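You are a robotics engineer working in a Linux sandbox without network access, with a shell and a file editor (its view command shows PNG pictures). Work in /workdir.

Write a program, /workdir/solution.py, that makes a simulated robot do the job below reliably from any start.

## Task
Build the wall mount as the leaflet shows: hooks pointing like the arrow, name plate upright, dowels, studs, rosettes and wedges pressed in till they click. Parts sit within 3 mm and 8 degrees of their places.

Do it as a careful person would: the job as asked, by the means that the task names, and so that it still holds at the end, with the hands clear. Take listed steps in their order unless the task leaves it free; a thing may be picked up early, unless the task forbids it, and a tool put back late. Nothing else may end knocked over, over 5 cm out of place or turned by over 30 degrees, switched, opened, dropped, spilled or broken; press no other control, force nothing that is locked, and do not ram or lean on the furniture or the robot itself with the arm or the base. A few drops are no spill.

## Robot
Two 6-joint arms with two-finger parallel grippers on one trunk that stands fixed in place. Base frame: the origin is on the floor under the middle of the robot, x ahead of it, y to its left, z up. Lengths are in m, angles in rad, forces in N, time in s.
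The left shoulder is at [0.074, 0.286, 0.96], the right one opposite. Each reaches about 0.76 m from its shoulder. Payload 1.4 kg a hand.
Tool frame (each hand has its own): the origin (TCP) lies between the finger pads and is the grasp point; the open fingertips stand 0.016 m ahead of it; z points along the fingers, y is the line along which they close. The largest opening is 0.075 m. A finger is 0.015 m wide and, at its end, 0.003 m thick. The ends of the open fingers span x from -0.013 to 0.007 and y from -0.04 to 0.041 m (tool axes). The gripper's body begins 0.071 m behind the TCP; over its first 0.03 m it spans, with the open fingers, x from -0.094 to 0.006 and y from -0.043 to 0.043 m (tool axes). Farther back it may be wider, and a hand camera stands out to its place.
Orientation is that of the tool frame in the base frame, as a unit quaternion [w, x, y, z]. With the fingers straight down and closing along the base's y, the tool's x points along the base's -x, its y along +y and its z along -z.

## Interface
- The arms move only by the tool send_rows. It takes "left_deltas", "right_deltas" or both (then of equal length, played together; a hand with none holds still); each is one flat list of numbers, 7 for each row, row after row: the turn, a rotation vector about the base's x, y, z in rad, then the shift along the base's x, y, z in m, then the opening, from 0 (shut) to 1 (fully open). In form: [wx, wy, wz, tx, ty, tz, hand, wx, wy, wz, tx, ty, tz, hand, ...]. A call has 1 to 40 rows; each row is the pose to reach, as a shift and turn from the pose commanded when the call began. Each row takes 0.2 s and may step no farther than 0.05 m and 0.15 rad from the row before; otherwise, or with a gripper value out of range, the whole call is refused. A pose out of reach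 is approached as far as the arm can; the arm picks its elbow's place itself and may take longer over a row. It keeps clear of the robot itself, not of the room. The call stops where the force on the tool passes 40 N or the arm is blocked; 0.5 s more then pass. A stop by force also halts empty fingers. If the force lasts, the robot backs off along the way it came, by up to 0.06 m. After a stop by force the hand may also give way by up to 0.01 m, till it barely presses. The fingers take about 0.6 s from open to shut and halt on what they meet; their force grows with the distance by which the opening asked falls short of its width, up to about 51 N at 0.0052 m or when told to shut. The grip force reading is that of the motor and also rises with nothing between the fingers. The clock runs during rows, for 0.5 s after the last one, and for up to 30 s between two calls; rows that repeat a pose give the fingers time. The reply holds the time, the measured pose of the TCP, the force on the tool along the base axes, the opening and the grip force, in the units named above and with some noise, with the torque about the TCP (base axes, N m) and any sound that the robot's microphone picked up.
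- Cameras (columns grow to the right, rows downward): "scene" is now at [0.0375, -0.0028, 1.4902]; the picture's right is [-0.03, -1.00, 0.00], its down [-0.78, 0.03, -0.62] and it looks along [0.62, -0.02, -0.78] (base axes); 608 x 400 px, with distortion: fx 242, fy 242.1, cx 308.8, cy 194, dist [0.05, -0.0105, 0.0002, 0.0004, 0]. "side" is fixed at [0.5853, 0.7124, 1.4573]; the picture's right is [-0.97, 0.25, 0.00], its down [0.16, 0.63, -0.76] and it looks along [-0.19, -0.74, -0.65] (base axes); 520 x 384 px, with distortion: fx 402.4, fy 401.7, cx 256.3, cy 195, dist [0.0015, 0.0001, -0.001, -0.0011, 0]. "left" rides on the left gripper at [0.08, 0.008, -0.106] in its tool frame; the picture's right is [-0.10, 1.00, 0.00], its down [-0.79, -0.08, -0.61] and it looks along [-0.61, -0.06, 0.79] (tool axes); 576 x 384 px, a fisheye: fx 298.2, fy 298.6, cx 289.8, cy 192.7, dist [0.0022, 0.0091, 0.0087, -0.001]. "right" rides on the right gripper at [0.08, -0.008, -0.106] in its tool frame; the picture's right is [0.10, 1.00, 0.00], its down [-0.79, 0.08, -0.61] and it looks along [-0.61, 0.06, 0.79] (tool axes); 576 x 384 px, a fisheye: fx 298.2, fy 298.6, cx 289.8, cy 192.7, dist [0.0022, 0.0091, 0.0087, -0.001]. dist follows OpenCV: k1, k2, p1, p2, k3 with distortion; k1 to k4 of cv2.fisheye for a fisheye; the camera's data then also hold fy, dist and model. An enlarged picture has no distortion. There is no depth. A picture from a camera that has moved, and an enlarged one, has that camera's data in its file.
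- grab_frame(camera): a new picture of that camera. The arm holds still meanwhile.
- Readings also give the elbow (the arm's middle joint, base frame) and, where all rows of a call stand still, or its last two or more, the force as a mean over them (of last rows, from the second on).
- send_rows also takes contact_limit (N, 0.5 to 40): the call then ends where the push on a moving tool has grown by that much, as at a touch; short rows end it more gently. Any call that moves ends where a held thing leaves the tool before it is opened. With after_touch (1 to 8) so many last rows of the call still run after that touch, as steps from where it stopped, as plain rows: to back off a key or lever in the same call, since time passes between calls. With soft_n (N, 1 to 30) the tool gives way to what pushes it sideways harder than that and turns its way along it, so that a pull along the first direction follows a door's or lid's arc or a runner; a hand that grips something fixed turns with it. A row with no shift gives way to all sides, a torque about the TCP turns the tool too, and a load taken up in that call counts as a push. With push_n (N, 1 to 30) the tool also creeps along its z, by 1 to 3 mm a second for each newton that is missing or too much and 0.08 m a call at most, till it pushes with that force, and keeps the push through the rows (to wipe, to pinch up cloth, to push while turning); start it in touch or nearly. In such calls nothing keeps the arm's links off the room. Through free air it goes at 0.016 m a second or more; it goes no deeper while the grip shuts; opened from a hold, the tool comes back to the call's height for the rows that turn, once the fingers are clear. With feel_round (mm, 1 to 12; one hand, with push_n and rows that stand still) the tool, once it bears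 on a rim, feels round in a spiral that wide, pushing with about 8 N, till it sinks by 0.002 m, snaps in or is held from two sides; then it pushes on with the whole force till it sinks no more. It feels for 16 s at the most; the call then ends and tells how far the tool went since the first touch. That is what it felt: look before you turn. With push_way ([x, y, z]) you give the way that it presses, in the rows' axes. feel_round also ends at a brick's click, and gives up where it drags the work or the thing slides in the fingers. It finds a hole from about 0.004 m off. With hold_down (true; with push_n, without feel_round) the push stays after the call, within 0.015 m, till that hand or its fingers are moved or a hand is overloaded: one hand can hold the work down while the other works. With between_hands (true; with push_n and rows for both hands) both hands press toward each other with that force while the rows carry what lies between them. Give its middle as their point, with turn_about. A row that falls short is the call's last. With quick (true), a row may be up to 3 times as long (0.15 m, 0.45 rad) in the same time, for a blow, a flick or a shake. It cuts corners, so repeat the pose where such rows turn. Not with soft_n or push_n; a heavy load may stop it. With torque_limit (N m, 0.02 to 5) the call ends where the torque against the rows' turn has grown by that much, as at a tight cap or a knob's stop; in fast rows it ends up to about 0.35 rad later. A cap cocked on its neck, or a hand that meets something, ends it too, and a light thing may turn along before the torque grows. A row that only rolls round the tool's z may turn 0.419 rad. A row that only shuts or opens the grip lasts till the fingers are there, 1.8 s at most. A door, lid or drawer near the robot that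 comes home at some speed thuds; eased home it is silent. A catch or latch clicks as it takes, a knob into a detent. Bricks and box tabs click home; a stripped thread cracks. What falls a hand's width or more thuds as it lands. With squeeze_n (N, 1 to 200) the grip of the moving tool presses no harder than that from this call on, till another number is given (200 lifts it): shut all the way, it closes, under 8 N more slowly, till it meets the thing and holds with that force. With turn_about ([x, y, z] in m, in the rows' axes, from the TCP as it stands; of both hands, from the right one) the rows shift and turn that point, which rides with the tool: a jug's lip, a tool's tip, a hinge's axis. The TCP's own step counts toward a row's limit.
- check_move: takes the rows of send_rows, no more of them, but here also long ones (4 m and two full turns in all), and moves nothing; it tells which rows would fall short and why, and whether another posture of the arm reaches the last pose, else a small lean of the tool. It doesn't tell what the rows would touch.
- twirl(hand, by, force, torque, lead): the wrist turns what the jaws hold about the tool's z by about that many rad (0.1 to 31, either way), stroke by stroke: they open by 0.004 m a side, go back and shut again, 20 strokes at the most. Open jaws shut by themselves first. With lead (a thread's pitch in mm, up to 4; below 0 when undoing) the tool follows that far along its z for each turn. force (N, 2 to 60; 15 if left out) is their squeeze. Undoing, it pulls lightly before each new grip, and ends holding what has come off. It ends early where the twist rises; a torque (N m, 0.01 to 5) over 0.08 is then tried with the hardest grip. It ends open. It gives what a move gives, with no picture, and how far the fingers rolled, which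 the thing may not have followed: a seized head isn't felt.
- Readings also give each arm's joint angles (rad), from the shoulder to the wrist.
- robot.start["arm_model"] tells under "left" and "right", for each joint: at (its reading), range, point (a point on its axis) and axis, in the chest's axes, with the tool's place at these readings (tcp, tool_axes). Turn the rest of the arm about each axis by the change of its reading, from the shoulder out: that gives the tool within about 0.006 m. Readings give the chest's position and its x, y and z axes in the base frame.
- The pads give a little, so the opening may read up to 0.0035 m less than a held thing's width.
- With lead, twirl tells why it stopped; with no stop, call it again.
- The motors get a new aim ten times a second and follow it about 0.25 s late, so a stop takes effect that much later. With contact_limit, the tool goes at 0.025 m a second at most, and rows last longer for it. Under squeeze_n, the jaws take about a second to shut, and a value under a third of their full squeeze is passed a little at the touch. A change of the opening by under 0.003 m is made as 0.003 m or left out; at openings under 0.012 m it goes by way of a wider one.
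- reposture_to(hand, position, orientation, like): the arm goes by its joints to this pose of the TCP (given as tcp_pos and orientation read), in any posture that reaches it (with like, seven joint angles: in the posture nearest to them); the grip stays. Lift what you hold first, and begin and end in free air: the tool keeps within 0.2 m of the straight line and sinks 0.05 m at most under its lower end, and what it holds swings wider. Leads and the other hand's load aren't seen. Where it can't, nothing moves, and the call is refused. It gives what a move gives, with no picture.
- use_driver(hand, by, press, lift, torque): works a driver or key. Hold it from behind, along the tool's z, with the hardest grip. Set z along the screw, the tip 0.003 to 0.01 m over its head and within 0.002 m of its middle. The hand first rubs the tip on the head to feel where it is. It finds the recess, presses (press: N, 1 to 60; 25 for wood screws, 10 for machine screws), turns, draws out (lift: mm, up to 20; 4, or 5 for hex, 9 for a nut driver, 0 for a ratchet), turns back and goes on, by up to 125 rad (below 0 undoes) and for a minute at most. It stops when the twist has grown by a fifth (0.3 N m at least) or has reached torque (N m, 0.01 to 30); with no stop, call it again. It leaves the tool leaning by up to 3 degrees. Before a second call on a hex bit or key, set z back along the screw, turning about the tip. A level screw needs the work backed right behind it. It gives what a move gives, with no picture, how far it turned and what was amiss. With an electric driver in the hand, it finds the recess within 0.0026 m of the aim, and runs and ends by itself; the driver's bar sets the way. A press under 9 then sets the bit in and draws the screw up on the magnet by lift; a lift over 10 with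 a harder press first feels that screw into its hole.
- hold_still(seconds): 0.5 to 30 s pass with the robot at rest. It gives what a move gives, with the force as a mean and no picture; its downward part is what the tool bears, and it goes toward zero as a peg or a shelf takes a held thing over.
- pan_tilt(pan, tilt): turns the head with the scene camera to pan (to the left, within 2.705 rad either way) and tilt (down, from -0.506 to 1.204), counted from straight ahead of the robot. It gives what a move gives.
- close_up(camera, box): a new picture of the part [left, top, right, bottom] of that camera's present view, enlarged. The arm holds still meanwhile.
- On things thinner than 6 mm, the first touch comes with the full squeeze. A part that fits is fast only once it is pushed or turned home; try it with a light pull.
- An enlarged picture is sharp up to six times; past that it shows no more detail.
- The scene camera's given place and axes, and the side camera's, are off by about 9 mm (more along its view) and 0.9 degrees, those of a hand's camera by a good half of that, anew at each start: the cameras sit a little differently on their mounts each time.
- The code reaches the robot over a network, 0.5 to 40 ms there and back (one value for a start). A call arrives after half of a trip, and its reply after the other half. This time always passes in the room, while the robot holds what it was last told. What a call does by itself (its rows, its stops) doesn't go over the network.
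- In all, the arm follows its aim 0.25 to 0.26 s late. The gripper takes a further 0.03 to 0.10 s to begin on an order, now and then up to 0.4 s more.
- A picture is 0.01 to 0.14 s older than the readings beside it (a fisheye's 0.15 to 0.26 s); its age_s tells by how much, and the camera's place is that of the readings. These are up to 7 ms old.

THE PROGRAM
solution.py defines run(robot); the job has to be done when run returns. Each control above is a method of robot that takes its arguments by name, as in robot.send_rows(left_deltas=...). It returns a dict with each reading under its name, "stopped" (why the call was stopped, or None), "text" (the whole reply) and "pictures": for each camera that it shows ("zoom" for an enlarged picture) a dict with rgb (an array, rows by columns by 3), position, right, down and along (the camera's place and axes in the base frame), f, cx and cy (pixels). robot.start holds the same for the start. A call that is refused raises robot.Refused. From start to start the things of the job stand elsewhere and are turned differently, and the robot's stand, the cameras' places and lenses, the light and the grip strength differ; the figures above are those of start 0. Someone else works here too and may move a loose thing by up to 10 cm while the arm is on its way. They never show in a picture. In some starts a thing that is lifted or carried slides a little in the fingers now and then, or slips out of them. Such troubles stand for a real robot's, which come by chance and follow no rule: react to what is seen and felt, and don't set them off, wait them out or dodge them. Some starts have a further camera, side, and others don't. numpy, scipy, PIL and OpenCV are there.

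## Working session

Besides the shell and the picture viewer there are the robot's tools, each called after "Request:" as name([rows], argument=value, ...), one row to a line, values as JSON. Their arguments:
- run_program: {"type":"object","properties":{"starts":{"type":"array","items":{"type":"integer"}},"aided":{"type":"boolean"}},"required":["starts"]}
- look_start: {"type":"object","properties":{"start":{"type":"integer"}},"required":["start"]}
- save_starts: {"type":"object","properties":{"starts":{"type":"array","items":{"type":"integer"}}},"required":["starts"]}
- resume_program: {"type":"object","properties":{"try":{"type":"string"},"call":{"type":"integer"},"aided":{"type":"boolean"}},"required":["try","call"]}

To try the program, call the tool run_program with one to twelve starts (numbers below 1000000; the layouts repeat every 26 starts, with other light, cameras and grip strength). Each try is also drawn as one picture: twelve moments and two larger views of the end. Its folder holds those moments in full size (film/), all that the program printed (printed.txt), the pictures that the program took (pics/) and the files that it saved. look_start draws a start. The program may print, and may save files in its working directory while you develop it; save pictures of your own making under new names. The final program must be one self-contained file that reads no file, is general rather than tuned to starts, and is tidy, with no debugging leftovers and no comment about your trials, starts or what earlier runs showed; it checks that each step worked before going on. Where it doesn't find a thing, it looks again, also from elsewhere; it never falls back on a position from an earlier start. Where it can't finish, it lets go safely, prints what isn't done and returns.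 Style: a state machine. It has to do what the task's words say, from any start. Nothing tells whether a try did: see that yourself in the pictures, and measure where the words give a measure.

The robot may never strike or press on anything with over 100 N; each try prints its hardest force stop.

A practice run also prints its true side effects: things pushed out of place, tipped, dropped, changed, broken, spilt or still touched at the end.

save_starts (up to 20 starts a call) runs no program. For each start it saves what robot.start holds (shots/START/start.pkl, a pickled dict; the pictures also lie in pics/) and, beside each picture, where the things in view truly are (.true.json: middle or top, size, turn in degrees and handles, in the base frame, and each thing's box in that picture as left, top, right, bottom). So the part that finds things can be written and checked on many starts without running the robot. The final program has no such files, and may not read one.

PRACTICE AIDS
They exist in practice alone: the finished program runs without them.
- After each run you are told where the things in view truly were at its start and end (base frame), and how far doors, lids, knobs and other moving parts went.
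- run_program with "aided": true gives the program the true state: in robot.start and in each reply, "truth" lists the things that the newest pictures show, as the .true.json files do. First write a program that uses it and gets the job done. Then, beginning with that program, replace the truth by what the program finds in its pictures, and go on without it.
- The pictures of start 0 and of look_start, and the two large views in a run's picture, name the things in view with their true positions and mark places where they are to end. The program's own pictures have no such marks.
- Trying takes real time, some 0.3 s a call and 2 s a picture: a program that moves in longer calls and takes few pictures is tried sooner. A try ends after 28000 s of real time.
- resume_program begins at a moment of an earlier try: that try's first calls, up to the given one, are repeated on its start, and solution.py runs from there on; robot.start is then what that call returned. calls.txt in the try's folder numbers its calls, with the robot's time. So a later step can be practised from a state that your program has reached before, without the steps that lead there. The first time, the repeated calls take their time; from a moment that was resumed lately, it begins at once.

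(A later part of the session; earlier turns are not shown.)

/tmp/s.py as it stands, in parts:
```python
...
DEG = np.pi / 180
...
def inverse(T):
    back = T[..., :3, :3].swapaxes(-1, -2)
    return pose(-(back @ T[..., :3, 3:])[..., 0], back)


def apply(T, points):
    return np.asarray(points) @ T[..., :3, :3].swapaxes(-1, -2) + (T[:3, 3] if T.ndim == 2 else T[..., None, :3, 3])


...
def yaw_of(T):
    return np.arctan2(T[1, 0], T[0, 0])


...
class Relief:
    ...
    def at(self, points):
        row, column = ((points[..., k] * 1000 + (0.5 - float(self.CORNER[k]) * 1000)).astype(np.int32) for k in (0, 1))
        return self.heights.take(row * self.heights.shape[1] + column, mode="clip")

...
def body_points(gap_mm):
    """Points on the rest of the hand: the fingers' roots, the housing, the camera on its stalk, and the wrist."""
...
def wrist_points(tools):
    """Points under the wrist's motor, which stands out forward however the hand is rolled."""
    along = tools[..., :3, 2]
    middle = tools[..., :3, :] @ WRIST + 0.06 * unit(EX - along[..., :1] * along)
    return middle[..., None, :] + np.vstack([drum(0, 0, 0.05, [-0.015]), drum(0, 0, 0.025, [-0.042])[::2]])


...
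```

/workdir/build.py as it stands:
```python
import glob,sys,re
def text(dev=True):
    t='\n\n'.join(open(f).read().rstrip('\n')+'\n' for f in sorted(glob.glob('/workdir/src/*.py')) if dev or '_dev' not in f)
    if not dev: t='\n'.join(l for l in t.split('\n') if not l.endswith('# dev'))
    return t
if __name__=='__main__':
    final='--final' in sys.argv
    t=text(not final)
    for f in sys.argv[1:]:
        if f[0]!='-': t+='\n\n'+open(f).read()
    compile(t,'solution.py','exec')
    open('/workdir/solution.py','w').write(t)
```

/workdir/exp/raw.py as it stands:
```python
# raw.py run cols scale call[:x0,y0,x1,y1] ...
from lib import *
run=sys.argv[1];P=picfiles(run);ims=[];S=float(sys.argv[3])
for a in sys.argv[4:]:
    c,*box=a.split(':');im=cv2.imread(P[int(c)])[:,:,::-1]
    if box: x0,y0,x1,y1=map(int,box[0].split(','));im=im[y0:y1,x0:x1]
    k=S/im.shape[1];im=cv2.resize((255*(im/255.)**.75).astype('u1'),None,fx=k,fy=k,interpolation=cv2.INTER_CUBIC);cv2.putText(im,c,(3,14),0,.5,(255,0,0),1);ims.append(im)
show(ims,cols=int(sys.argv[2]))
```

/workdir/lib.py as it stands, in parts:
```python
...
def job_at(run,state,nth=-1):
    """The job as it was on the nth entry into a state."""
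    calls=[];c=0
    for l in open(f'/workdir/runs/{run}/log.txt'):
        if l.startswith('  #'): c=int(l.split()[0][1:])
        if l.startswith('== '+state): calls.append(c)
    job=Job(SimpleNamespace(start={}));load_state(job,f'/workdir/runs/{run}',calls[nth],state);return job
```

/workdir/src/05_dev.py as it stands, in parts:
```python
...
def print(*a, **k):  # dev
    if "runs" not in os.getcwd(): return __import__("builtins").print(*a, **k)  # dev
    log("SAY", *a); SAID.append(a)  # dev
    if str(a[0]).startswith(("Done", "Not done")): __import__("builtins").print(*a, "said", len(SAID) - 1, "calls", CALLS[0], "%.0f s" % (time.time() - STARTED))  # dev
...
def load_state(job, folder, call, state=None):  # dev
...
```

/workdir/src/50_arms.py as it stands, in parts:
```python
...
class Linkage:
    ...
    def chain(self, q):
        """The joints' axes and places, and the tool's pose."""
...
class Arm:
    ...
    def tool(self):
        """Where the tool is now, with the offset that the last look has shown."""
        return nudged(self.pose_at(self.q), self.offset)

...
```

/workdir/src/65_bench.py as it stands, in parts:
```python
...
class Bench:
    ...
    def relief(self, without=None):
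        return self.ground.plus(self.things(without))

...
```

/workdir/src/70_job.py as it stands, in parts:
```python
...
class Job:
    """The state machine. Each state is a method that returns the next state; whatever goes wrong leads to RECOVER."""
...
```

```bash
cd /workdir; cat lg tr; cat src/05_dev.py; ./tr 019
```

```text
#!/bin/bash
# lg RUN [awk range]: the log without the call lines
d=$(ls -d /workdir/runs/${1} /workdir/runs/${1}* 2>/dev/null | head -1); grep -v -E "^  #[0-9]+ (grab_frame|close_up)|^     lag|^look|^    [a-z]+ \[" $d/log.txt | { if [ -z "$A" ]; then grep -v -E "^  #[0-9]+ t.*gap [0-9./-]+$"; else cat; fi; } | awk "${2:-1}" | cut -c1-${W:-200}
#!/bin/bash
# tr RUN: troubles of all starts of a run
for d in /workdir/runs/${1}_start*; do echo "--- ${d##*/}"; W=${W:-170} /workdir/lg ${d##*/} '/^==/{s=$2" "$3} /^SAY|GIVE|CRASH|BLOCKED|release at|INJECT/{print NR,s,$0}'; done
import pickle, time, os  # dev
np.set_printoptions(precision=3, suppress=True, linewidth=220)  # dev
LOG = [None]  # dev
def log(*a):  # dev
    if LOG[0] is None: LOG[0] = open("log.txt", "w", buffering=1) if "runs" in os.getcwd() else __import__("sys").stdout  # dev
    __import__('builtins').print(*[round(float(v), 3) if isinstance(v, (float, np.floating)) else v for v in a], file=LOG[0])  # dev
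def short(d): return "[%s | %s]" % (" ".join("%.1f" % v for v in d[:3] * 1000), " ".join("%.1f" % v for v in d[3:] / DEG))  # dev
CALLS = [0]; TRUTH = [None]; FAULTS = np.random.default_rng(); DROP = [False]  # dev
def inject(rig, arm, poses):  # dev
    """Practice only: lets the part fall somewhere along a carry, as a slip would."""  # dev
    wanted, DROP[0] = DROP[0], False  # dev
    if not wanted or not os.path.exists("/workdir/inject.txt") or FAULTS.random() > float(open("/workdir/inject.txt").read()): return False  # dev
    k = min(int(FAULTS.uniform(0.3, 0.95) * len(poses)), len(poses) - 3, 37); log("INJECT at row", k, "of", len(poses))  # dev
    steps = difference(np.array(poses[:k + 2]), arm.commanded)  # dev
    rig.call("send_rows", **{arm.hand + "_deltas": np.c_[steps[:, 3:], steps[:, :3], np.r_[np.zeros(k), [min(1, arm.gap / FULL_GAP + .15)] * 2]].ravel().tolist()})  # dev
    arm.commanded = arm.read; rig.set_gap(arm, 0); return True  # dev
def trace(control, arguments, rig):  # dev
    CALLS[0] += 1; r = rig.reply  # dev
    if r.get("truth") and arguments.get("camera") == "scene" and control == "grab_frame": TRUTH[0] = r["truth"]  # dev
    if control in ("grab_frame", "close_up"): return log("  #%d" % CALLS[0], control, arguments["camera"])  # dev
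    extra = [l for l in r["text"].split("\n") if not l.startswith(("left", "right", "chest", "head", "clock", "truth", "stops so far"))]  # dev
    for a in rig.arms:  # dev
        rows = arguments.get(a.hand + "_deltas")  # dev
        if rows: log("  #%d t%.0f" % (CALLS[0], r["clock"]), a.hand, len(rows) // 7, {k: (np.round(v, 2).tolist()) for k, v in arguments.items() if "deltas" not in k} or "", "at", (a.pose_at(a.q)[:3, 3] * 1000).round(1), "F", r[a.hand + "_wrist_force"], "gap %.1f/%.0f" % (a.gap * 1000, r[a.hand + "_grip_force"]), *[e[:150] for e in extra[:2]])  # dev
STARTED = time.time()  # dev
SAID = []  # dev
def print(*a, **k):  # dev
    if "runs" not in os.getcwd(): return __import__("builtins").print(*a, **k)  # dev
    log("SAY", *a); SAID.append(a)  # dev
    if str(a[0]).startswith(("Done", "Not done")): __import__("builtins").print(*a, "said", len(SAID) - 1, "calls", CALLS[0], "%.0f s" % (time.time() - STARTED))  # dev
BEFORE = {}  # dev
def give_up(job, kind):  # dev
    limit = float(open("/workdir/limit.txt").read()) if os.path.exists("/workdir/limit.txt") else 99  # dev
    if job.setbacks - BEFORE.setdefault(kind, job.setbacks) < limit: return False  # dev
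    log("GIVE UP", kind.name); STAGES[:] = [s for s in STAGES if s[0].kind is not kind and kind not in s[0].guides]; return True  # dev
def lean(T): return "%+.0f/%.0f" % (np.arccos(-T[2, 2]) / DEG * np.sign(-T[2, 0] + 1e-9), np.arctan2(-T[0, 1], T[1, 1]) / DEG)  # dev
def snap(tag, view, items, scale=None, others=()):  # dev
    if "runs" not in os.getcwd(): return  # dev
    os.makedirs("dbg", exist_ok=True)  # dev
    scale = scale or (2 if view.fisheye else 1)  # dev
    im = cv2.resize(view.rgb, None, fx=scale, fy=scale, interpolation=cv2.INTER_CUBIC)  # dev
    for s, T in items:  # dev
        for u in view.project(outline(view, s, T, others).points):  # dev
            cv2.circle(im, (int((u[0] + .5) * scale * 16 - 8), int((u[1] + .5) * scale * 16 - 8)), 16, (0, 255, 0), -1, cv2.LINE_AA, 4)  # dev
    cv2.imwrite("dbg/%04d_%s.jpg" % (CALLS[0], tag), im[:, :, ::-1], [cv2.IMWRITE_JPEG_QUALITY, 85])  # dev
    if tag != "stock":  # dev
        names = {id(k.shape): k.name for k in KINDS} | {id(TRAY): "tray", id(LEAFLET): "leaflet"}  # dev
        named = lambda L: [(names.get(id(s)) or round(float(np.abs(s.corners[:, 1]).min() * 2000)), T) for s, T in L]  # dev
        with open("fits.pkl", "ab") as f: pickle.dump(dict(call=CALLS[0], tag=tag, shot=view.shot, pose=view.pose, items=named(items), others=named(others)), f)  # dev
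class Keeper(pickle.Pickler):  # dev
    def persistent_id(self, o):  # dev
        if isinstance(o, Kind): return ("kind", KINDS.index(o))  # dev
        if isinstance(o, Place): return ("place", PLACES.index(o))  # dev
        if isinstance(o, Arm): return ("arm", HANDS.index(o.hand))  # dev
        if isinstance(o, Part): return ("part", id(o), KINDS.index(o.kind), o.pose, o.place and PLACES.index(o.place), o.home, o.seen_closely, o.doubtful)  # dev
def checkpoint(job, state):  # dev
    if "runs" not in os.getcwd() or job.bench is None: return  # dev
    b = job.bench; tr = job.transfer and tuple(job.transfer._replace(source=tuple(job.transfer.source), target=tuple(job.transfer.target)))  # dev
    d = dict(state=state.name, call=CALLS[0], parts=b.parts, failures=b.failures, doubts=b.doubts, truth=TRUTH[0], leaflet=b.leaflet[0][1], head=job.rig.head.pose, shot=job.rig.head.picture, clicked=job.rig.clicked,  # dev
             arms=[{k: v for k, v in a.__dict__.items() if k != "linkage"} for a in job.rig.arms], arm=job.arm, part=job.part, transfer=tr, target=job.target and tuple(job.target), held=job.held, tries=dict(job.tries), setbacks=job.setbacks)  # dev
    with open("states.pkl", "ab") as f: Keeper(f).dump(d)  # dev
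def load_state(job, folder, call, state=None):  # dev
    made = {}  # dev
    class Loader(pickle.Unpickler):  # dev
        def persistent_load(self, p):  # dev
            if p[0] == "part":  # dev
                part = made.setdefault(p[1], Part(KINDS[p[2]], p[3])); part.pose, part.place, part.home, part.seen_closely = p[3], None if p[4] is None else PLACES[p[4]], p[5], p[6]; part.doubtful = len(p) > 7 and p[7]  # dev
                return part  # dev
            return {"kind": KINDS, "place": PLACES, "arm": job.rig.arms}[p[0]][p[1]]  # dev
    with open(folder + "/states.pkl", "rb") as f:  # dev
        while True:  # dev
            made.clear(); d = Loader(f).load()  # dev
            if d["call"] == call and state in (None, d["state"]): break  # dev
    for a, k in zip(job.rig.arms, d["arms"]):  # dev
        a.__dict__.update(k)  # dev
        if len(a.errors) == 15: a.errors = Arm.USUAL.copy(); q = a.q; a.q, T = a.sightings.pop(); a.learn(a.base @ T); a.learn(a.base @ T); a.q = q  # dev
    job.rig.head = View({**d["shot"], "rgb": np.zeros((400, 608, 3), np.uint8)}); job.rig.head.pose = d["head"]; job.rig.clicked = d["clicked"]  # dev
    job.bench = Bench(job.rig.arms[0].base, d["leaflet"]); job.bench.parts, job.bench.failures, job.bench.doubts, TRUTH[0] = d["parts"], d["failures"], d.get("doubts", []), d.get("truth")  # dev
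    t = d["transfer"]; job.transfer = t and Transfer(*t[:4], Station(*t[4]), Station(*t[5]), *t[6:])  # dev
    job.arm, job.part, job.target, job.held, job.tries, job.setbacks = d["arm"], d["part"], d["target"] and Station(*d["target"]), d["held"], Counter(d.get("tries", {})), d.get("setbacks", 0)  # dev
    CALLS[0] = call  # dev
    return State[d["state"]]  # dev
def resumed(job, state):  # dev
    if not os.path.exists("/workdir/resume.txt"): return state  # dev
    folder, call, *name = open("/workdir/resume.txt").read().split(); os.remove("/workdir/resume.txt")  # dev
    return load_state(job, "/workdir/runs/" + folder, int(call), *name)  # dev
def inspect(job):  # dev
    if job.held is not None or job.bench is None or os.path.exists("/workdir/noinspect.txt"): return  # dev
    for arm in job.rig.arms:  # dev
        view = job.look_from(arm, (-0.02, 0.06, 0.15), 0, 10)  # dev
        for part in job.bench.parts:  # dev
            if part.place and part.middle[1] * arm.side > -0.01 and job.shows(view, part):  # dev
                s, T = fit_at_rest(part, job.rig.look_closely(arm, view, part), job.hiding(view, part), [view]); log("   final", part.kind.name, short(difference(T, part.place.pose)), s)  # dev
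--- 019_start53
175 CARRY batten SAY carry: the right hand did not get through: stopped in row 9 (right hand): the held thing left the tool; the commanded pose is now the measured one
177 RECOVER batten SAY The batten has left the fingers.
240 CHECK plate SAY The plate is off its place.
359 ENTER rosette BLOCKED
374 ENTER rosette BLOCKED
464 ALIGN hook SAY align: the hook does not show in the fingers as it should
466 RECOVER hook release at [-144.    0.    0.] +65/-90 False
471 ALIGN hook release at [-145.072   -4.       0.   ] +56/-120 False
476 ALIGN hook SAY align: the hook does not show in the fingers as it should
478 RECOVER hook release at [ -96. -212.    0.] +56/-90 False
483 ALIGN hook SAY align: the hook does not show in the fingers as it should
592 GRASP wedge SAY grasp: the fingers stay 22 mm short of their place on the wedge
690 GRASP wedge SAY grasp: the fingers stay 42 mm short of their place on the wedge
705 GRASP wedge SAY grasp: the fingers stay 25 mm short of their place on the wedge
720 GRASP wedge SAY grasp: the fingers stay 42 mm short of their place on the wedge
735 GRASP wedge SAY grasp: the fingers stay 43 mm short of their place on the wedge
750 GRASP wedge SAY grasp: the fingers stay 42 mm short of their place on the wedge
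765 GRASP wedge SAY grasp: the fingers stay 43 mm short of their place on the wedge
780 GRASP wedge SAY grasp: the fingers stay 42 mm short of their place on the wedge
795 GRASP wedge SAY grasp: the fingers stay 20 mm short of their place on the wedge
810 GRASP wedge SAY grasp: the fingers stay 43 mm short of their place on the wedge
825 GRASP wedge SAY grasp: the fingers stay 42 mm short of their place on the wedge
840 GRASP wedge SAY grasp: the fingers stay 44 mm short of their place on the wedge
855 GRASP wedge SAY grasp: the fingers stay 41 mm short of their place on the wedge
870 GRASP wedge SAY grasp: the fingers stay 42 mm short of their place on the wedge
875 PLAN None GIVE UP wedge
878 FINISH None SAY Not done: 1 x wedge
--- 019_start55
46 ENTER dowel BLOCKED
395 CARRY hook SAY carry: the right hand did not get through: stopped in row 12 (right hand): the held thing left the tool; the commanded pose is now the measured one
397 RECOVER hook SAY The hook has left the fingers.
457 ALIGN hook SAY align: the hook does not show in the fingers as it should
459 RECOVER hook release at [-79.572 254.311   9.53 ] -26/-120 False
464 ALIGN hook SAY align: the hook does not show in the fingers as it should
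466 RECOVER hook release at [-56.   215.     9.53] -26/90 False
471 ALIGN hook SAY align: the hook does not show in the fingers as it should
738 FINISH None SAY Done.
--- 019_start56
253 GRASP stud SAY grasp: the fingers stay 4 mm short of their place on the stud
633 FINISH None SAY Done.
--- 019_start57
121 ENTER dowel BLOCKED
245 CHECK plate SAY The plate is off its place.
367 ENTER rosette BLOCKED
377 ENTER rosette BLOCKED
770 CHECK wedge SAY The wedge is not where it was taken to be.
779 CHECK wedge SAY The wedge is not where it was taken to be.
788 CHECK wedge SAY The wedge is not where it was taken to be.
797 CHECK wedge SAY The wedge is not where it was taken to be.
806 CHECK wedge SAY The wedge is not where it was taken to be.
817 DRAG wedge SAY No hand can take the wedge as it lies.
819 FINISH wedge SAY Not done: 1 x wedge
--- 019_start59
220 APPROACH plate SAY The plate is not where it was taken to be.
340 ENTER rosette BLOCKED
424 APPROACH hook SAY approach: the hook has moved
452 ALIGN hook release at [-160.   -0.    0.] +56/0 False
683 FINISH None SAY Done.
--- 019_start62
51 ENTER dowel BLOCKED
63 ENTER dowel BLOCKED
78 ENTER dowel BLOCKED
166 ENTER dowel BLOCKED
181 ENTER dowel BLOCKED
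309 ENTER stud BLOCKED
347 ALIGN stud SAY align: the hand or the stud met something on the way down
349 RECOVER stud release at [-158.   90.    2.] -30/45 False
352 CARRY stud SAY carry: the left hand did not get through: stopped in row 5 (left hand): the force on the tool passed its limit at 40 N (the readings are from after the
354 RECOVER stud release at [-158.   90.    2.] -30/45 False
359 ALIGN stud release at [-158.   90.    2.] -35/45 False
383 CHECK plate SAY The plate is off its place.
433 ALIGN stud SAY align: the hand or the stud met something on the way down
435 RECOVER stud release at [-158.   90.    2.] -25/30 False
438 CARRY stud SAY carry: the left hand did not get through: stopped in row 4 (left hand): the force on the tool passed its limit at 40 N (the readings are from after the
440 RECOVER stud release at [-158.   90.    2.] -25/30 False
464 CHECK plate SAY The plate is off its place.
602 PUSH hook SAY push: the hook stops short
604 RECOVER hook release at [-160.   -0.    0.] +19/0 False
932 FINISH None SAY Done.
```

```bash
cd /workdir; W=190 ./lg 019_start62 '$1>=295 && $1<=345' | head -120
```

```text
(no output)
```

```bash
cd /workdir; W=200 ./lg 019_start62 'NR>=258 && NR<=470 {print NR": "$0}' | cut -c1-200
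```

```text
258: route plate 1.17 [(0, [0.0, 0.0, 19.0], 1.0)]
259: plan left 1.17 width 32.0 ('+20/-78', 7.0, array([-175.9,    9.1,    0. ])) ('+20/-90', 7.0, array([ 0.,  0., 19.])) grip [ 0.     8.986 20.443]
260: == APPROACH plate 860 s, cpu 77, 454 MB
261: label 0.159 0.0
262: refit plate [0.1 -0.9 -0.7 | -0.1 -0.1 0.1] 0.751 at [-175.8    8.2   -0.7]
263: refit plate [0.1 0.3 0.6 | 0.1 0.1 -0.0] 0.619 at [-175.7    8.6   -0.1]
264: == GRASP plate 874 s, cpu 78, 454 MB
265: miss [-0.1 1.1 1.6 | -0.3 0.1 0.1]
266: miss [-0.2 -0.0 -0.5 | -0.2 0.1 0.1]
267: == CARRY plate 886 s, cpu 79, 454 MB
268: == ALIGN plate 892 s, cpu 79, 454 MB
269: held [-0.4 -0.1 0.3 | -0.0 -0.3 0.1] 0.834 0.989 still at [-0.7  1.1 35.5] axis [0.  0.3]
270: miss [-0.7 1.1 15.3 | -0.3 0.0 0.0]
271: held [-0.1 0.0 0.1 | -0.2 -0.2 -0.0] 0.887 0.902 still at [ 0.6  2.2 20.4] axis [-0.1  0.4]
272: miss [0.6 2.2 0.2 | -0.4 -0.1 0.1]
273: held [-0.0 0.0 0.0 | 0.0 -0.0 -0.0] 0.882 0.983 still at [-0.8  1.  18.7] axis [0.1 0. ]
274: miss [-0.8 1.0 -1.5 | -0.0 0.1 0.0]
275: held [0.0 0.0 -0.0 | -0.0 -0.0 0.0] 0.881 0.988 still at [-0.5  0.3 18.8] axis [ 0.2 -0. ]
276: miss [-0.5 0.3 -1.4 | 0.0 0.2 -0.0]
277: == ENTER plate 919 s, cpu 80, 454 MB
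278: == RELEASE plate 919 s, cpu 80, 454 MB
279: == CHECK plate 921 s, cpu 80, 454 MB
280: label 0.128 0.0
281: refit plate [0.1 -0.4 -0.6 | -0.1 -0.1 -0.1] 0.778 at [-0.4 -0.1 18.2]
282: off by [-0.4 0.8 0.0 | -0.1 0.1 -0.1]
283: placed plate [-0.4 0.8 0.0 | -0.1 0.1 -0.1] home True
284: == SURVEY plate 924 s, cpu 81, 454 MB
285: tray at [0.0 0.0 -0.0 | 0.0 0.0 -0.0] 0.76
286: == PLAN None 934 s, cpu 83, 454 MB
287: route stud 1.903 [(0, [0.0, 31.0, 9.0], 1.0)]
288: plan left 1.903 width 14.0 ('+0/0', 7.0, array([-193. ,  148.1,    0. ])) ('+0/75', 7.0, array([ 0., 31.,  9.])) grip [ 3.5  0.  37.5]
289: == APPROACH stud 936 s, cpu 84, 454 MB
290: refit stud [0.0 0.0 -0.0 | -0.0 -0.1 0.0] 0.818 at [-193.   148.1   -0. ]
291: refit stud [0.2 0.0 0.1 | -0.1 -0.1 0.0] 0.828 at [-192.8  148.1    0.1]
292: == GRASP stud 949 s, cpu 85, 454 MB
293: miss [0.6 -0.8 2.4 | 0.1 0.1 -0.0]
294: miss [-1.7 0.4 -0.0 | 0.1 0.1 0.3]
295: miss [-0.5 0.3 -0.1 | 0.1 0.1 -0.0]
296: == CARRY stud 964 s, cpu 86, 454 MB
297: == ALIGN stud 971 s, cpu 86, 454 MB
298: held [0.2 -0.4 0.1 | 0.7 0.1 0.0] 0.914 0.985 still at [-0.6 34.1 42.8] axis [-0.6 -0. ]
299: guide plate [-0.6 0.7 0.0 | -0.1 0.1 -0.2] 201 0.695
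300: miss [-0.5 2.7 11.8 | 0.0 -0.6 0.2]
301: held [-0.0 0.0 0.0 | -0.1 -0.0 -0.0] 0.927 0.985 still at [-3.1 29.7 29.8] axis [ 0.4 -0.4]
302: guide plate [-0.5 0.7 0.0 | -0.1 0.1 -0.2] 192 0.637
303: miss [-3.0 -1.7 -1.2 | 0.4 0.4 0.1]
304: held [0.0 0.1 0.0 | -0.2 0.0 0.0] 0.937 0.985 still at [-0.4 31.1 30.3] axis [ 0.2 -0.1]
305: miss [-0.3 -0.2 -0.7 | 0.1 0.2 -0.3]
306: == ENTER stud 988 s, cpu 87, 454 MB
307:   #367 t528 left 15 {'contact_limit': 12} at [ 3.1 32.7 65.5] F [-3.0, 1.1, 0.2] gap 12.2/58 stopped in row 11 (left hand): the force on the tool changed by as much as was asked; the commanded po
308: held [-0.0 0.0 0.0 | -0.0 -0.0 -0.0] 0.931 0.985 still at [ 1.8 30.8 30.1] axis [-0.   0.8]
309: BLOCKED
310: == ALIGN stud 998 s, cpu 87, 454 MB
311: held [0.0 0.0 -0.0 | -0.0 -0.0 -0.0] 0.929 0.985 still at [ 1.4 31.4 33.3] axis [0.2 0.5]
312: guide plate [-0.6 0.7 0.0 | -0.1 0.1 -0.2] 191 0.696
313: miss [2.3 -0.1 2.3 | -0.5 0.2 -0.0]
314: held [-0.0 0.1 0.0 | -0.1 -0.0 -0.0] 0.932 0.985 still at [-2.1 30.1 29.1] axis [ 0.3 -0.5]
315: guide plate [-0.5 0.7 0.0 | -0.1 0.1 -0.2] 191 0.646
316: miss [-1.1 -1.4 -1.9 | 0.5 0.3 0.2]
317: held [-0.0 0.0 -0.0 | -0.1 -0.0 -0.0] 0.928 0.985 still at [ 0.2 32.1 30.1] axis [-0.1 -0.4]
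318: miss [1.2 0.7 -0.9 | 0.4 -0.1 -0.2]
319: held [0.0 0.0 -0.0 | -0.1 0.0 0.0] 0.921 0.985 still at [-1.3 30.9 31.9] axis [ 0.1 -0.1]
320: miss [-0.4 -0.6 0.9 | 0.1 0.1 -0.1]
321: == ENTER stud 1019 s, cpu 89, 454 MB
322: held [0.0 0.1 0.0 | -0.1 0.0 0.0] 0.918 0.963 still at [-0.2 31.4 12.8] axis [0.1 0.1]
323: == PUSH stud 1030 s, cpu 89, 454 MB
324:   #385 t548 left 15 {'contact_limit': 31} at [ 1.7 34.9 46.4] F [2.8, -1.4, 1.4] gap 12.2/58 heard: snap
325: == RELEASE stud 1042 s, cpu 89, 454 MB
326: placed stud clicked
327: == SURVEY stud 1044 s, cpu 89, 454 MB
328: tray at [0.1 0.0 -0.0 | 0.0 0.0 -0.0] 0.759
329: == PLAN None 1054 s, cpu 91, 460 MB
330: route stud 2.484 [(0, [0.0, -31.0, 9.0], 1.0)]
331: plan left 2.484 width 14.0 ('-30/-90', 7.0, array([-56.8, 232.1,   0. ])) ('-30/75', 4.5, array([  0., -31.,   9.])) grip [ 4.085  0.    37.075]
332: == APPROACH stud 1056 s, cpu 92, 460 MB
333: refit stud [-0.2 -0.1 0.1 | 0.2 0.3 0.0] 0.909 at [-57.  232.    0.1]
334: refit stud [0.1 0.1 0.1 | 0.1 -0.1 0.0] 0.908 at [-56.9 232.1   0.2]
335: == GRASP stud 1069 s, cpu 93, 460 MB
336: miss [-0.6 -2.0 1.2 | -0.6 0.2 0.1]
337: miss [-0.5 0.6 1.2 | 0.2 0.2 0.1]
338: miss [0.4 0.2 1.0 | -0.0 -0.2 -0.1]
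339: == CARRY stud 1084 s, cpu 93, 460 MB
340: == ALIGN stud 1095 s, cpu 94, 460 MB
341: held [-0.2 -0.4 -0.2 | 0.9 -0.2 0.1] 0.957 0.985 still at [ -5.2 -26.9  37.1] axis [-0.2 -0.6]
342: miss [-5.1 3.4 6.1 | 0.6 -0.2 -0.1]
343: held [0.0 -0.2 -0.0 | 0.4 -0.0 0.1] 0.956 0.985 still at [ -4.2 -29.4  32.2] axis [-0.1  0.3]
344: miss [-4.1 0.9 1.2 | -0.3 -0.1 0.4]
345:   #413 t591 left 11 {'contact_limit': 12} at [  6.9 -33.6  79. ] F [-19.5, 5.2, -4.6] gap 12.5/58 stopped in row 2 (left hand): the force on the tool changed by as much as was asked; the commande
346:   #414 t592 left 8 {'contact_limit': 12} at [ -0.9 -32.   71.2] F [2.8, 0.1, -0.1] gap 12.5/58 stopped in row 2 (left hand): the force on the tool passed its limit at 40 N (the readings are from 
347: SAY align: the hand or the stud met something on the way down
348: == RECOVER stud 1112 s, cpu 95, 460 MB
349: release at [-158.   90.    2.] -30/45 False
350: == CARRY stud 1113 s, cpu 95, 460 MB
351:   #416 t594 left 15  at [  0.7 -34.7  74.6] F [-1.2, -0.9, -0.4] gap 12.5/59 stopped in row 5 (left hand): the force on the tool passed its limit at 40 N (the readings are from after the stop); t
352: SAY carry: the left hand did not get through: stopped in row 5 (left hand): the force on the tool passed its limit at 40 N (the readings are from after the stop); the commanded pose is now the me
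353: == RECOVER stud 1117 s, cpu 95, 460 MB
354: release at [-158.   90.    2.] -30/45 False
355: == CARRY stud 1118 s, cpu 95, 460 MB
356: == ALIGN stud 1123 s, cpu 95, 460 MB
357:   slid? (2,) [0.1 -0.1 0.1 | -0.1 -0.6 0.2] 0.673 ('[0.3 -0.2 -3.9 | 0.2 -0.3 0.1]', 0.64)
358: held [-1.8 0.2 -1.3 | -0.4 -5.1 -0.1] 0.924 0.985 moved at [-144.5   89.9   39.6] axis [-5.9 -3.6]
359: release at [-158.   90.    2.] -35/45 False
360: == CARRY stud 1127 s, cpu 96, 460 MB
361: == ALIGN stud 1131 s, cpu 97, 460 MB
362: held [-0.2 -0.3 -0.2 | 0.6 -0.6 0.1] 0.948 0.985 still at [-160.    89.6   30.1] axis [-0.8 -0. ]
363: miss [-2.4 -0.8 8.4 | 0.0 -0.8 -0.0]
364: held [0.0 -0.2 -0.0 | 0.4 -0.0 0.1] 0.973 0.985 still at [-159.1   93.9   19.8] axis [-0.1  0.2]
365: miss [-1.5 3.5 -1.9 | -0.2 -0.1 0.3]
366: held [0.0 -0.0 -0.0 | 0.1 0.0 0.0] 0.974 0.985 still at [-158.3   90.3   20.3] axis [0.2 0.2]
367: miss [-0.8 -0.0 -1.4 | -0.2 0.2 -0.2]
368: == ENTER stud 1149 s, cpu 98, 460 MB
369: held [0.1 0.1 0.1 | -0.2 0.2 -0.0] 0.954 0.985 still at [-159.1   90.1    2.3] axis [0.5 0.2]
370: == PUSH stud 1157 s, cpu 98, 460 MB
371: held [-0.0 0.3 0.0 | -0.6 -0.0 -0.1] 0.977 0.984 still at [-159.2   90.1    1.1] axis [ 0.4 -0.4]
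372: == RELEASE stud 1164 s, cpu 98, 460 MB
373: == CHECK stud 1166 s, cpu 98, 460 MB
374: refit stud [0.2 -0.2 -0.2 | -0.5 0.1 -0.0] 0.86 at [-159.    89.9    1.8]
375: == SURVEY stud 1168 s, cpu 99, 460 MB
376: tray at [0.0 0.0 -0.0 | 0.0 0.0 -0.0] 0.753
377: == PLAN None 1176 s, cpu 101, 460 MB
378: == EXAMINE plate 1176 s, cpu 101, 460 MB
379: examine left -10/-135 [-20.19  -18.949  94.758]
380: == CHECK plate 1182 s, cpu 101, 460 MB
381: label 0.16 0.0
382: refit plate [-0.5 -1.6 0.0 | 0.4 -0.3 -1.2] 0.774 at [-1.1 -0.9 19. ]
383: SAY The plate is off its place.
384: == PLAN plate 1185 s, cpu 101, 460 MB
385: route plate 1.175 [(0, [0.0, 0.0, 19.0], 1.0)]
386: plan left 1.175 width 32.0 ('+20/-91', 7.0, array([-1.1, -0.9, 19. ])) ('+20/-90', 7.0, array([ 0.,  0., 19.])) grip [ 0.     8.986 20.443]
387: == APPROACH plate 1185 s, cpu 102, 460 MB
388: label 0.178 0.0
389: refit plate [0.0 -0.2 -0.6 | 0.1 0.3 0.1] 0.846 at [-1.  -1.1 18.5]
390: refit plate [-0.0 -0.1 -0.0 | -0.4 -0.1 0.1] 0.81 at [-1.1 -1.2 18.4]
391: == GRASP plate 1195 s, cpu 102, 460 MB
392: miss [-1.4 2.6 -1.8 | 0.1 0.1 0.1]
393: miss [0.1 0.3 2.8 | -0.0 -0.1 0.1]
394: miss [1.0 -0.3 1.2 | -0.1 -0.3 0.1]
395: == CARRY plate 1210 s, cpu 103, 460 MB
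396:   #462 t654 left 11  at [-0.4  9.1 53.5] F [0.4, -0.5, -0.8] gap 30.7/58 heard: pop
397: == ALIGN plate 1215 s, cpu 104, 460 MB
398: held [0.6 -0.1 -0.3 | 0.1 -0.3 -0.7] 0.762 0.989 still at [-1.3  0.4 32. ] axis [0.7 0.2]
399: miss [-1.3 0.4 11.8 | -0.2 0.7 0.3]
400: held [-0.1 0.0 -0.1 | -0.1 -0.1 0.0] 0.887 0.901 still at [-0.4 -0.3 21.6] axis [-0.2  0.1]
401: miss [-0.4 -0.3 1.4 | -0.1 -0.2 0.1]
402: == ENTER plate 1229 s, cpu 104, 460 MB
403: == PUSH plate 1229 s, cpu 104, 460 MB
404: held [-0.0 -0.0 -0.0 | 0.0 -0.0 0.0] 0.905 0.875 still at [-0.1 -0.3 18.5] axis [-0.1  0.3]
405: == RELEASE plate 1239 s, cpu 105, 460 MB
406: == CHECK plate 1242 s, cpu 105, 460 MB
407: label 0.113 0.0
408: refit plate [0.1 0.1 -0.2 | 0.2 0.2 0.0] 0.836 at [ 0.  -0.2 18.2]
409: off by [0.1 0.7 0.0 | -0.1 0.0 -0.3]
410: placed plate [0.1 0.7 0.0 | -0.1 0.0 -0.3] home True
411: == SURVEY plate 1244 s, cpu 105, 460 MB
412: tray at [0.0 0.0 -0.0 | 0.0 0.0 -0.0] 0.766
413: == PLAN None 1255 s, cpu 108, 460 MB
414: route stud 2.519 [(0, [0.0, -31.0, 9.0], 1.0)]
415: plan left 2.519 width 14.0 ('-25/-105', 7.0, array([-159. ,   89.9,    1.8])) ('-25/75', 4.5, array([  0., -31.,   9.])) grip [ 3.017  0.    37.385]
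416: == APPROACH stud 1255 s, cpu 108, 460 MB
417: refit stud [0.0 -0.4 -0.1 | -0.2 0.2 -0.0] 0.796 at [-159.    89.4    1.7]
418: refit stud [0.0 -0.0 -0.1 | -0.0 -0.2 -0.0] 0.876 at [-158.9   89.4    1.5]
419: == GRASP stud 1268 s, cpu 109, 460 MB
420: miss [-2.3 -0.0 0.9 | -0.2 0.1 0.0]
421: miss [0.0 -0.3 0.8 | -0.2 0.1 0.0]
422: == CARRY stud 1278 s, cpu 110, 460 MB
423: == ALIGN stud 1287 s, cpu 110, 460 MB
424: held [-0.6 -0.2 -0.3 | 0.0 0.6 0.0] 0.917 0.985 still at [ -4.1 -27.1  39.7] axis [0.4 0.3]
425: miss [-4.2 3.3 8.7 | -0.3 0.4 -0.2]
426: held [-0.0 -0.1 0.1 | 0.1 0.1 0.0] 0.906 0.984 still at [ -5.4 -30.2  30.3] axis [0.6 0.4]
427: miss [-5.5 0.2 -0.7 | -0.4 0.6 -0.0]
428:   #498 t702 left 12 {'contact_limit': 12} at [  4.2 -32.5  73.5] F [0.1, 0.4, -2.2] gap 12.2/58 stopped in row 4 (left hand): the force on the tool passed its limit at 40 N (the readings are from
429: held [-0.3 0.0 -0.1 | 0.0 -0.7 0.0] 0.927 0.983 still at [  6.3 -27.9  37.2] axis [-2.6 -1.1]
430: miss [6.2 2.4 6.2 | 1.1 -2.6 -0.1]
431:   #502 t706 left 11 {'contact_limit': 12} at [  6.  -33.7  75.2] F [2.4, -1.3, -0.3] gap 12.2/58 stopped in row 5 (left hand): the force on the tool changed by as much as was asked; the commanded
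432:   #503 t707 left 7 {'contact_limit': 12} at [  2.9 -32.9  69.3] F [3.4, -1.2, -0.3] gap 12.2/58 stopped in row 3 (left hand): the force on the tool changed by as much as was asked; the commanded 
433: SAY align: the hand or the stud met something on the way down
434: == RECOVER stud 1313 s, cpu 112, 460 MB
435: release at [-158.   90.    2.] -25/30 False
436: == CARRY stud 1314 s, cpu 112, 460 MB
437:   #505 t709 left 15  at [  1.8 -34.   71.7] F [3.7, 0.4, -0.6] gap 12.2/58 stopped in row 4 (left hand): the force on the tool passed its limit at 40 N (the readings are from after the stop); the
438: SAY carry: the left hand did not get through: stopped in row 4 (left hand): the force on the tool passed its limit at 40 N (the readings are from after the stop); the commanded pose is now the me
439: == RECOVER stud 1317 s, cpu 112, 460 MB
440: release at [-158.   90.    2.] -25/30 False
441: == CARRY stud 1319 s, cpu 112, 460 MB
442: == ALIGN stud 1324 s, cpu 113, 460 MB
443: held [-0.5 -0.1 -0.2 | 0.3 -1.1 0.0] 0.967 0.984 still at [-153.6   88.2   38.7] axis [-1.9  0.4]
444: miss [4.0 -2.0 17.0 | -0.4 -1.9 0.1]
445: held [-0.1 -0.0 -0.0 | 0.1 -0.2 0.0] 0.955 0.985 still at [-154.3   88.6   25.2] axis [-1.   0.2]
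446: miss [3.3 -1.6 3.4 | -0.2 -1.0 -0.1]
447: held [0.0 0.0 0.0 | -0.1 0.0 -0.0] 0.931 0.985 still at [-156.8   89.5   23.1] axis [-0.2  0.4]
448: miss [0.8 -0.7 1.3 | -0.4 -0.2 -0.0]
449: == ENTER stud 1340 s, cpu 114, 460 MB
450: held [-0.1 0.2 -0.0 | -0.4 -0.1 -0.0] 0.968 0.982 still at [-158.    90.6    1.1] axis [0.  0.1]
451: == PUSH stud 1349 s, cpu 114, 460 MB
452: held [-0.0 0.1 0.0 | -0.2 -0.0 -0.0] 0.968 0.982 still at [-158.4   90.8    1.2] axis [ 0.1 -0.1]
453: == RELEASE stud 1357 s, cpu 115, 460 MB
454: == CHECK stud 1359 s, cpu 115, 460 MB
455: refit stud [0.4 -0.3 -0.2 | -0.5 -0.8 0.0] 0.846 at [-158.    90.5    1.8]
456: == SURVEY stud 1362 s, cpu 115, 460 MB
457: tray at [-0.0 0.0 -0.0 | 0.0 0.0 -0.0] 0.765
458: == PLAN None 1371 s, cpu 118, 460 MB
459: == EXAMINE plate 1371 s, cpu 118, 460 MB
460: examine left -10/-135 [-19.558 -18.957  94.756]
461: == CHECK plate 1377 s, cpu 118, 460 MB
462: label 0.16 0.0
463: refit plate [-1.5 -2.0 -0.1 | 0.3 -0.1 -0.8] 0.783 at [-1.4 -1.3 18.9]
464: SAY The plate is off its place.
465: == PLAN plate 1380 s, cpu 118, 460 MB
466: route plate 1.178 [(0, [0.0, 0.0, 19.0], 1.0)]
467: plan left 1.178 width 32.0 ('+20/-91', 7.0, array([-1.3, -1.3, 19. ])) ('+20/-90', 7.0, array([ 0.,  0., 19.])) grip [ 0.     8.986 20.443]
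468: == APPROACH plate 1380 s, cpu 119, 460 MB
469: label 0.142 0.0
470: refit plate [0.0 -0.2 -0.6 | 0.1 0.2 0.1] 0.855 at [-1.3 -1.6 18.4]
```

```bash
cd /workdir; ls runs/019_start62 runs/019_start62/film | head -50; cat runs/019_start62/printed.txt | tail; grep -n "#41[2-7] \|#49[7-9] \|#50[0-6] " runs/019_start62/log.txt | cut -c1-330; cat > exp/c62.py <<'E'
from lib import *
job, state = job_at('019_start62', 'ALIGN', 0) if False else (None, None)
E
sed -n 1,200p lib.py | grep -n "def job_at" ; grep -n "def job_at" -A22 lib.py build.py exp/*.py | head -60
```

```text
runs/019_start62:
calls.txt
dbg
film
film.png
fits.pkl
log.txt
pics
printed.txt
solution.py
states.pkl

runs/019_start62/film:
00_0s.png
01_96s.png
02_157s.png
03_284s.png
04_476s.png
05_616s.png
06_775s.png
07_879s.png
08_1052s.png
09_1314s.png
10_1420s.png
11_1528s.png
Done. said 7 calls 1087 2620 s
1039:  #412 close_up left
1042:  #413 t591 left 11 {'contact_limit': 12} at [  6.9 -33.6  79. ] F [-19.5, 5.2, -4.6] gap 12.5/58 stopped in row 2 (left hand): the force on the tool changed by as much as was asked; the commanded pose now lies on the row's line, as far along as th
1044:  #414 t592 left 8 {'contact_limit': 12} at [ -0.9 -32.   71.2] F [2.8, 0.1, -0.1] gap 12.5/58 stopped in row 2 (left hand): the force on the tool passed its limit at 40 N (the readings are from after the stop); the commanded pose is now the mea
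1048:  #415 t592 left 2  at [ -0.7 -32.2  69.8] F [3.6, -0.2, -0.5] gap 12.5/59
1052:  #416 t594 left 15  at [  0.7 -34.7  74.6] F [-1.2, -0.9, -0.4] gap 12.5/59 stopped in row 5 (left hand): the force on the tool passed its limit at 40 N (the readings are from after the stop); the commanded pose is now the mea
1056:  #417 t595 left 2  at [  1.8 -33.9  76.7] F [3.3, -0.8, -1.4] gap 12.5/58
1258:  #497 close_up left
1261:  #498 t702 left 12 {'contact_limit': 12} at [  4.2 -32.5  73.5] F [0.1, 0.4, -2.2] gap 12.2/58 stopped in row 4 (left hand): the force on the tool passed its limit at 40 N (the readings are from after the stop); the commanded pose is now the mea
1263:  #499 t703 left 5 {'contact_limit': 12} at [ 10.2 -29.6  75.5] F [-2.7, 1.0, 0.1] gap 12.2/58
1265:  #500 grab_frame left
1267:  #501 close_up left
1270:  #502 t706 left 11 {'contact_limit': 12} at [  6.  -33.7  75.2] F [2.4, -1.3, -0.3] gap 12.2/58 stopped in row 5 (left hand): the force on the tool changed by as much as was asked; the commanded pose now lies on the row's line, as far along as th
1272:  #503 t707 left 7 {'contact_limit': 12} at [  2.9 -32.9  69.3] F [3.4, -1.2, -0.3] gap 12.2/58 stopped in row 3 (left hand): the force on the tool changed by as much as was asked; the commanded pose now lies on the row's line, as far along as th
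1276:  #504 t708 left 2  at [  2.8 -32.9  68.6] F [3.4, -1.1, -0.8] gap 12.2/58
1280:  #505 t709 left 15  at [  1.8 -34.   71.7] F [3.7, 0.4, -0.6] gap 12.2/58 stopped in row 4 (left hand): the force on the tool passed its limit at 40 N (the readings are from after the stop); the commanded pose is now the mea
1284:  #506 t710 left 2  at [  2.2 -33.9  73. ] F [4.1, -1.7, -0.4] gap 12.2/58
49:def job_at(run,state,nth=-1):
lib.py:49:def job_at(run,state,nth=-1):
lib.py-50-    """The job as it was on the nth entry into a state."""
lib.py-51-    calls=[];c=0
lib.py-52-    for l in open(f'/workdir/runs/{run}/log.txt'):
lib.py-53-        if l.startswith('  #'): c=int(l.split()[0][1:])
lib.py-54-        if l.startswith('== '+state): calls.append(c)
lib.py-55-    job=Job(SimpleNamespace(start={}));load_state(job,f'/workdir/runs/{run}',calls[nth],state);return job
```

```bash
cd /workdir; cat > exp/c62.py <<'E'
from lib import *
job=Job(SimpleNamespace(start={})); load_state(job,'/workdir/runs/019_start62',414,'RECOVER')
arm=job.arm; T=arm.tool
print('tool',T[:3,3]*1000, 'q',arm.q)
L=job.bench.leaflet[0][1]; print('leaflet',L[:3,3]*1000,yaw_of(L)/DEG)
rel=job.bench.relief(job.part)
ax,pts,_=arm.linkage.chain(arm.q); print(apply(arm.base,pts)*1000)
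for name,P in (('wrist',wrist_points(T)),('body',apply(T,body_points(12)))):
    c=P[:,2]-rel.at(P); k=c.argmin(); print(name,P[k]*1000,c[k]*1000, 'max x',P[P[:,0].argmax()]*1000)
    # signed distance to leaflet's face
    Q=apply(inverse(L),P); n=np.array([-0.88,0,0.47]); d=Q@n; print('  dist to face',d.min()*1000, Q[d.argmin()]*1000)
print('other arm', job.rig.arms[1].tool[:3,3]*1000)
E
./py exp/c62.py; grep -n "#414 " runs/019_start62/log.txt | cut -c1-900; sed -n 410,418p runs/019_start62/calls.txt | cut -c1-600; ./py exp/raw.py 019_start62 2 700 411 500; ls runs/019_start62/pics | sed -n 1,12p
```

```text
tool [ -7.6308 -29.0432  69.7337] q [0.295  1.3708 0.4631 1.2761 0.9119 1.6308]
leaflet [195.   2. -11.] -15.999999999999996
[[-488.0586  264.7584  220.7968]
 [-468.8552  259.1702  220.7968]
 [-220.4205  186.8745  273.2327]
 [  21.7088  116.4137  267.4291]
 [  23.9505  115.7614  193.466 ]
 [  23.9505  115.7614  193.466 ]]
wrist [ 74.1217  75.0191 124.5622] 84.7002640259852 max x [141.7994  92.6968 151.5622]
  dist to face 141.98503676597431 [-74.5236  53.0773 162.5622]
body [16.1921 76.795  56.3288] 23.17127077894974 max x [73.6941 91.0716 89.3219]
  dist to face 157.63839804651641 [-142.6316   28.1979   68.3459]
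other arm [-339.467  -468.1585  282.1397]
1044:  #414 t592 left 8 {'contact_limit': 12} at [ -0.9 -32.   71.2] F [2.8, 0.1, -0.1] gap 12.5/58 stopped in row 2 (left hand): the force on the tool passed its limit at 40 N (the readings are from after the stop); the commanded pose is now the mea
410 588.6 s send_rows
411 588.6 s grab_frame
412 589.0 s close_up
413 590.6 s send_rows
414 591.5 s send_rows
415 592.5 s send_rows
416 594.2 s send_rows
417 595.2 s send_rows
418 599.3 s send_rows
000_left.json
000_left.png
000_right.json
000_right.png
000_scene.json
000_scene.png
000_side.json
000_side.png
004_scene.json
004_scene.png
005_zoom.json
005_zoom.png
```

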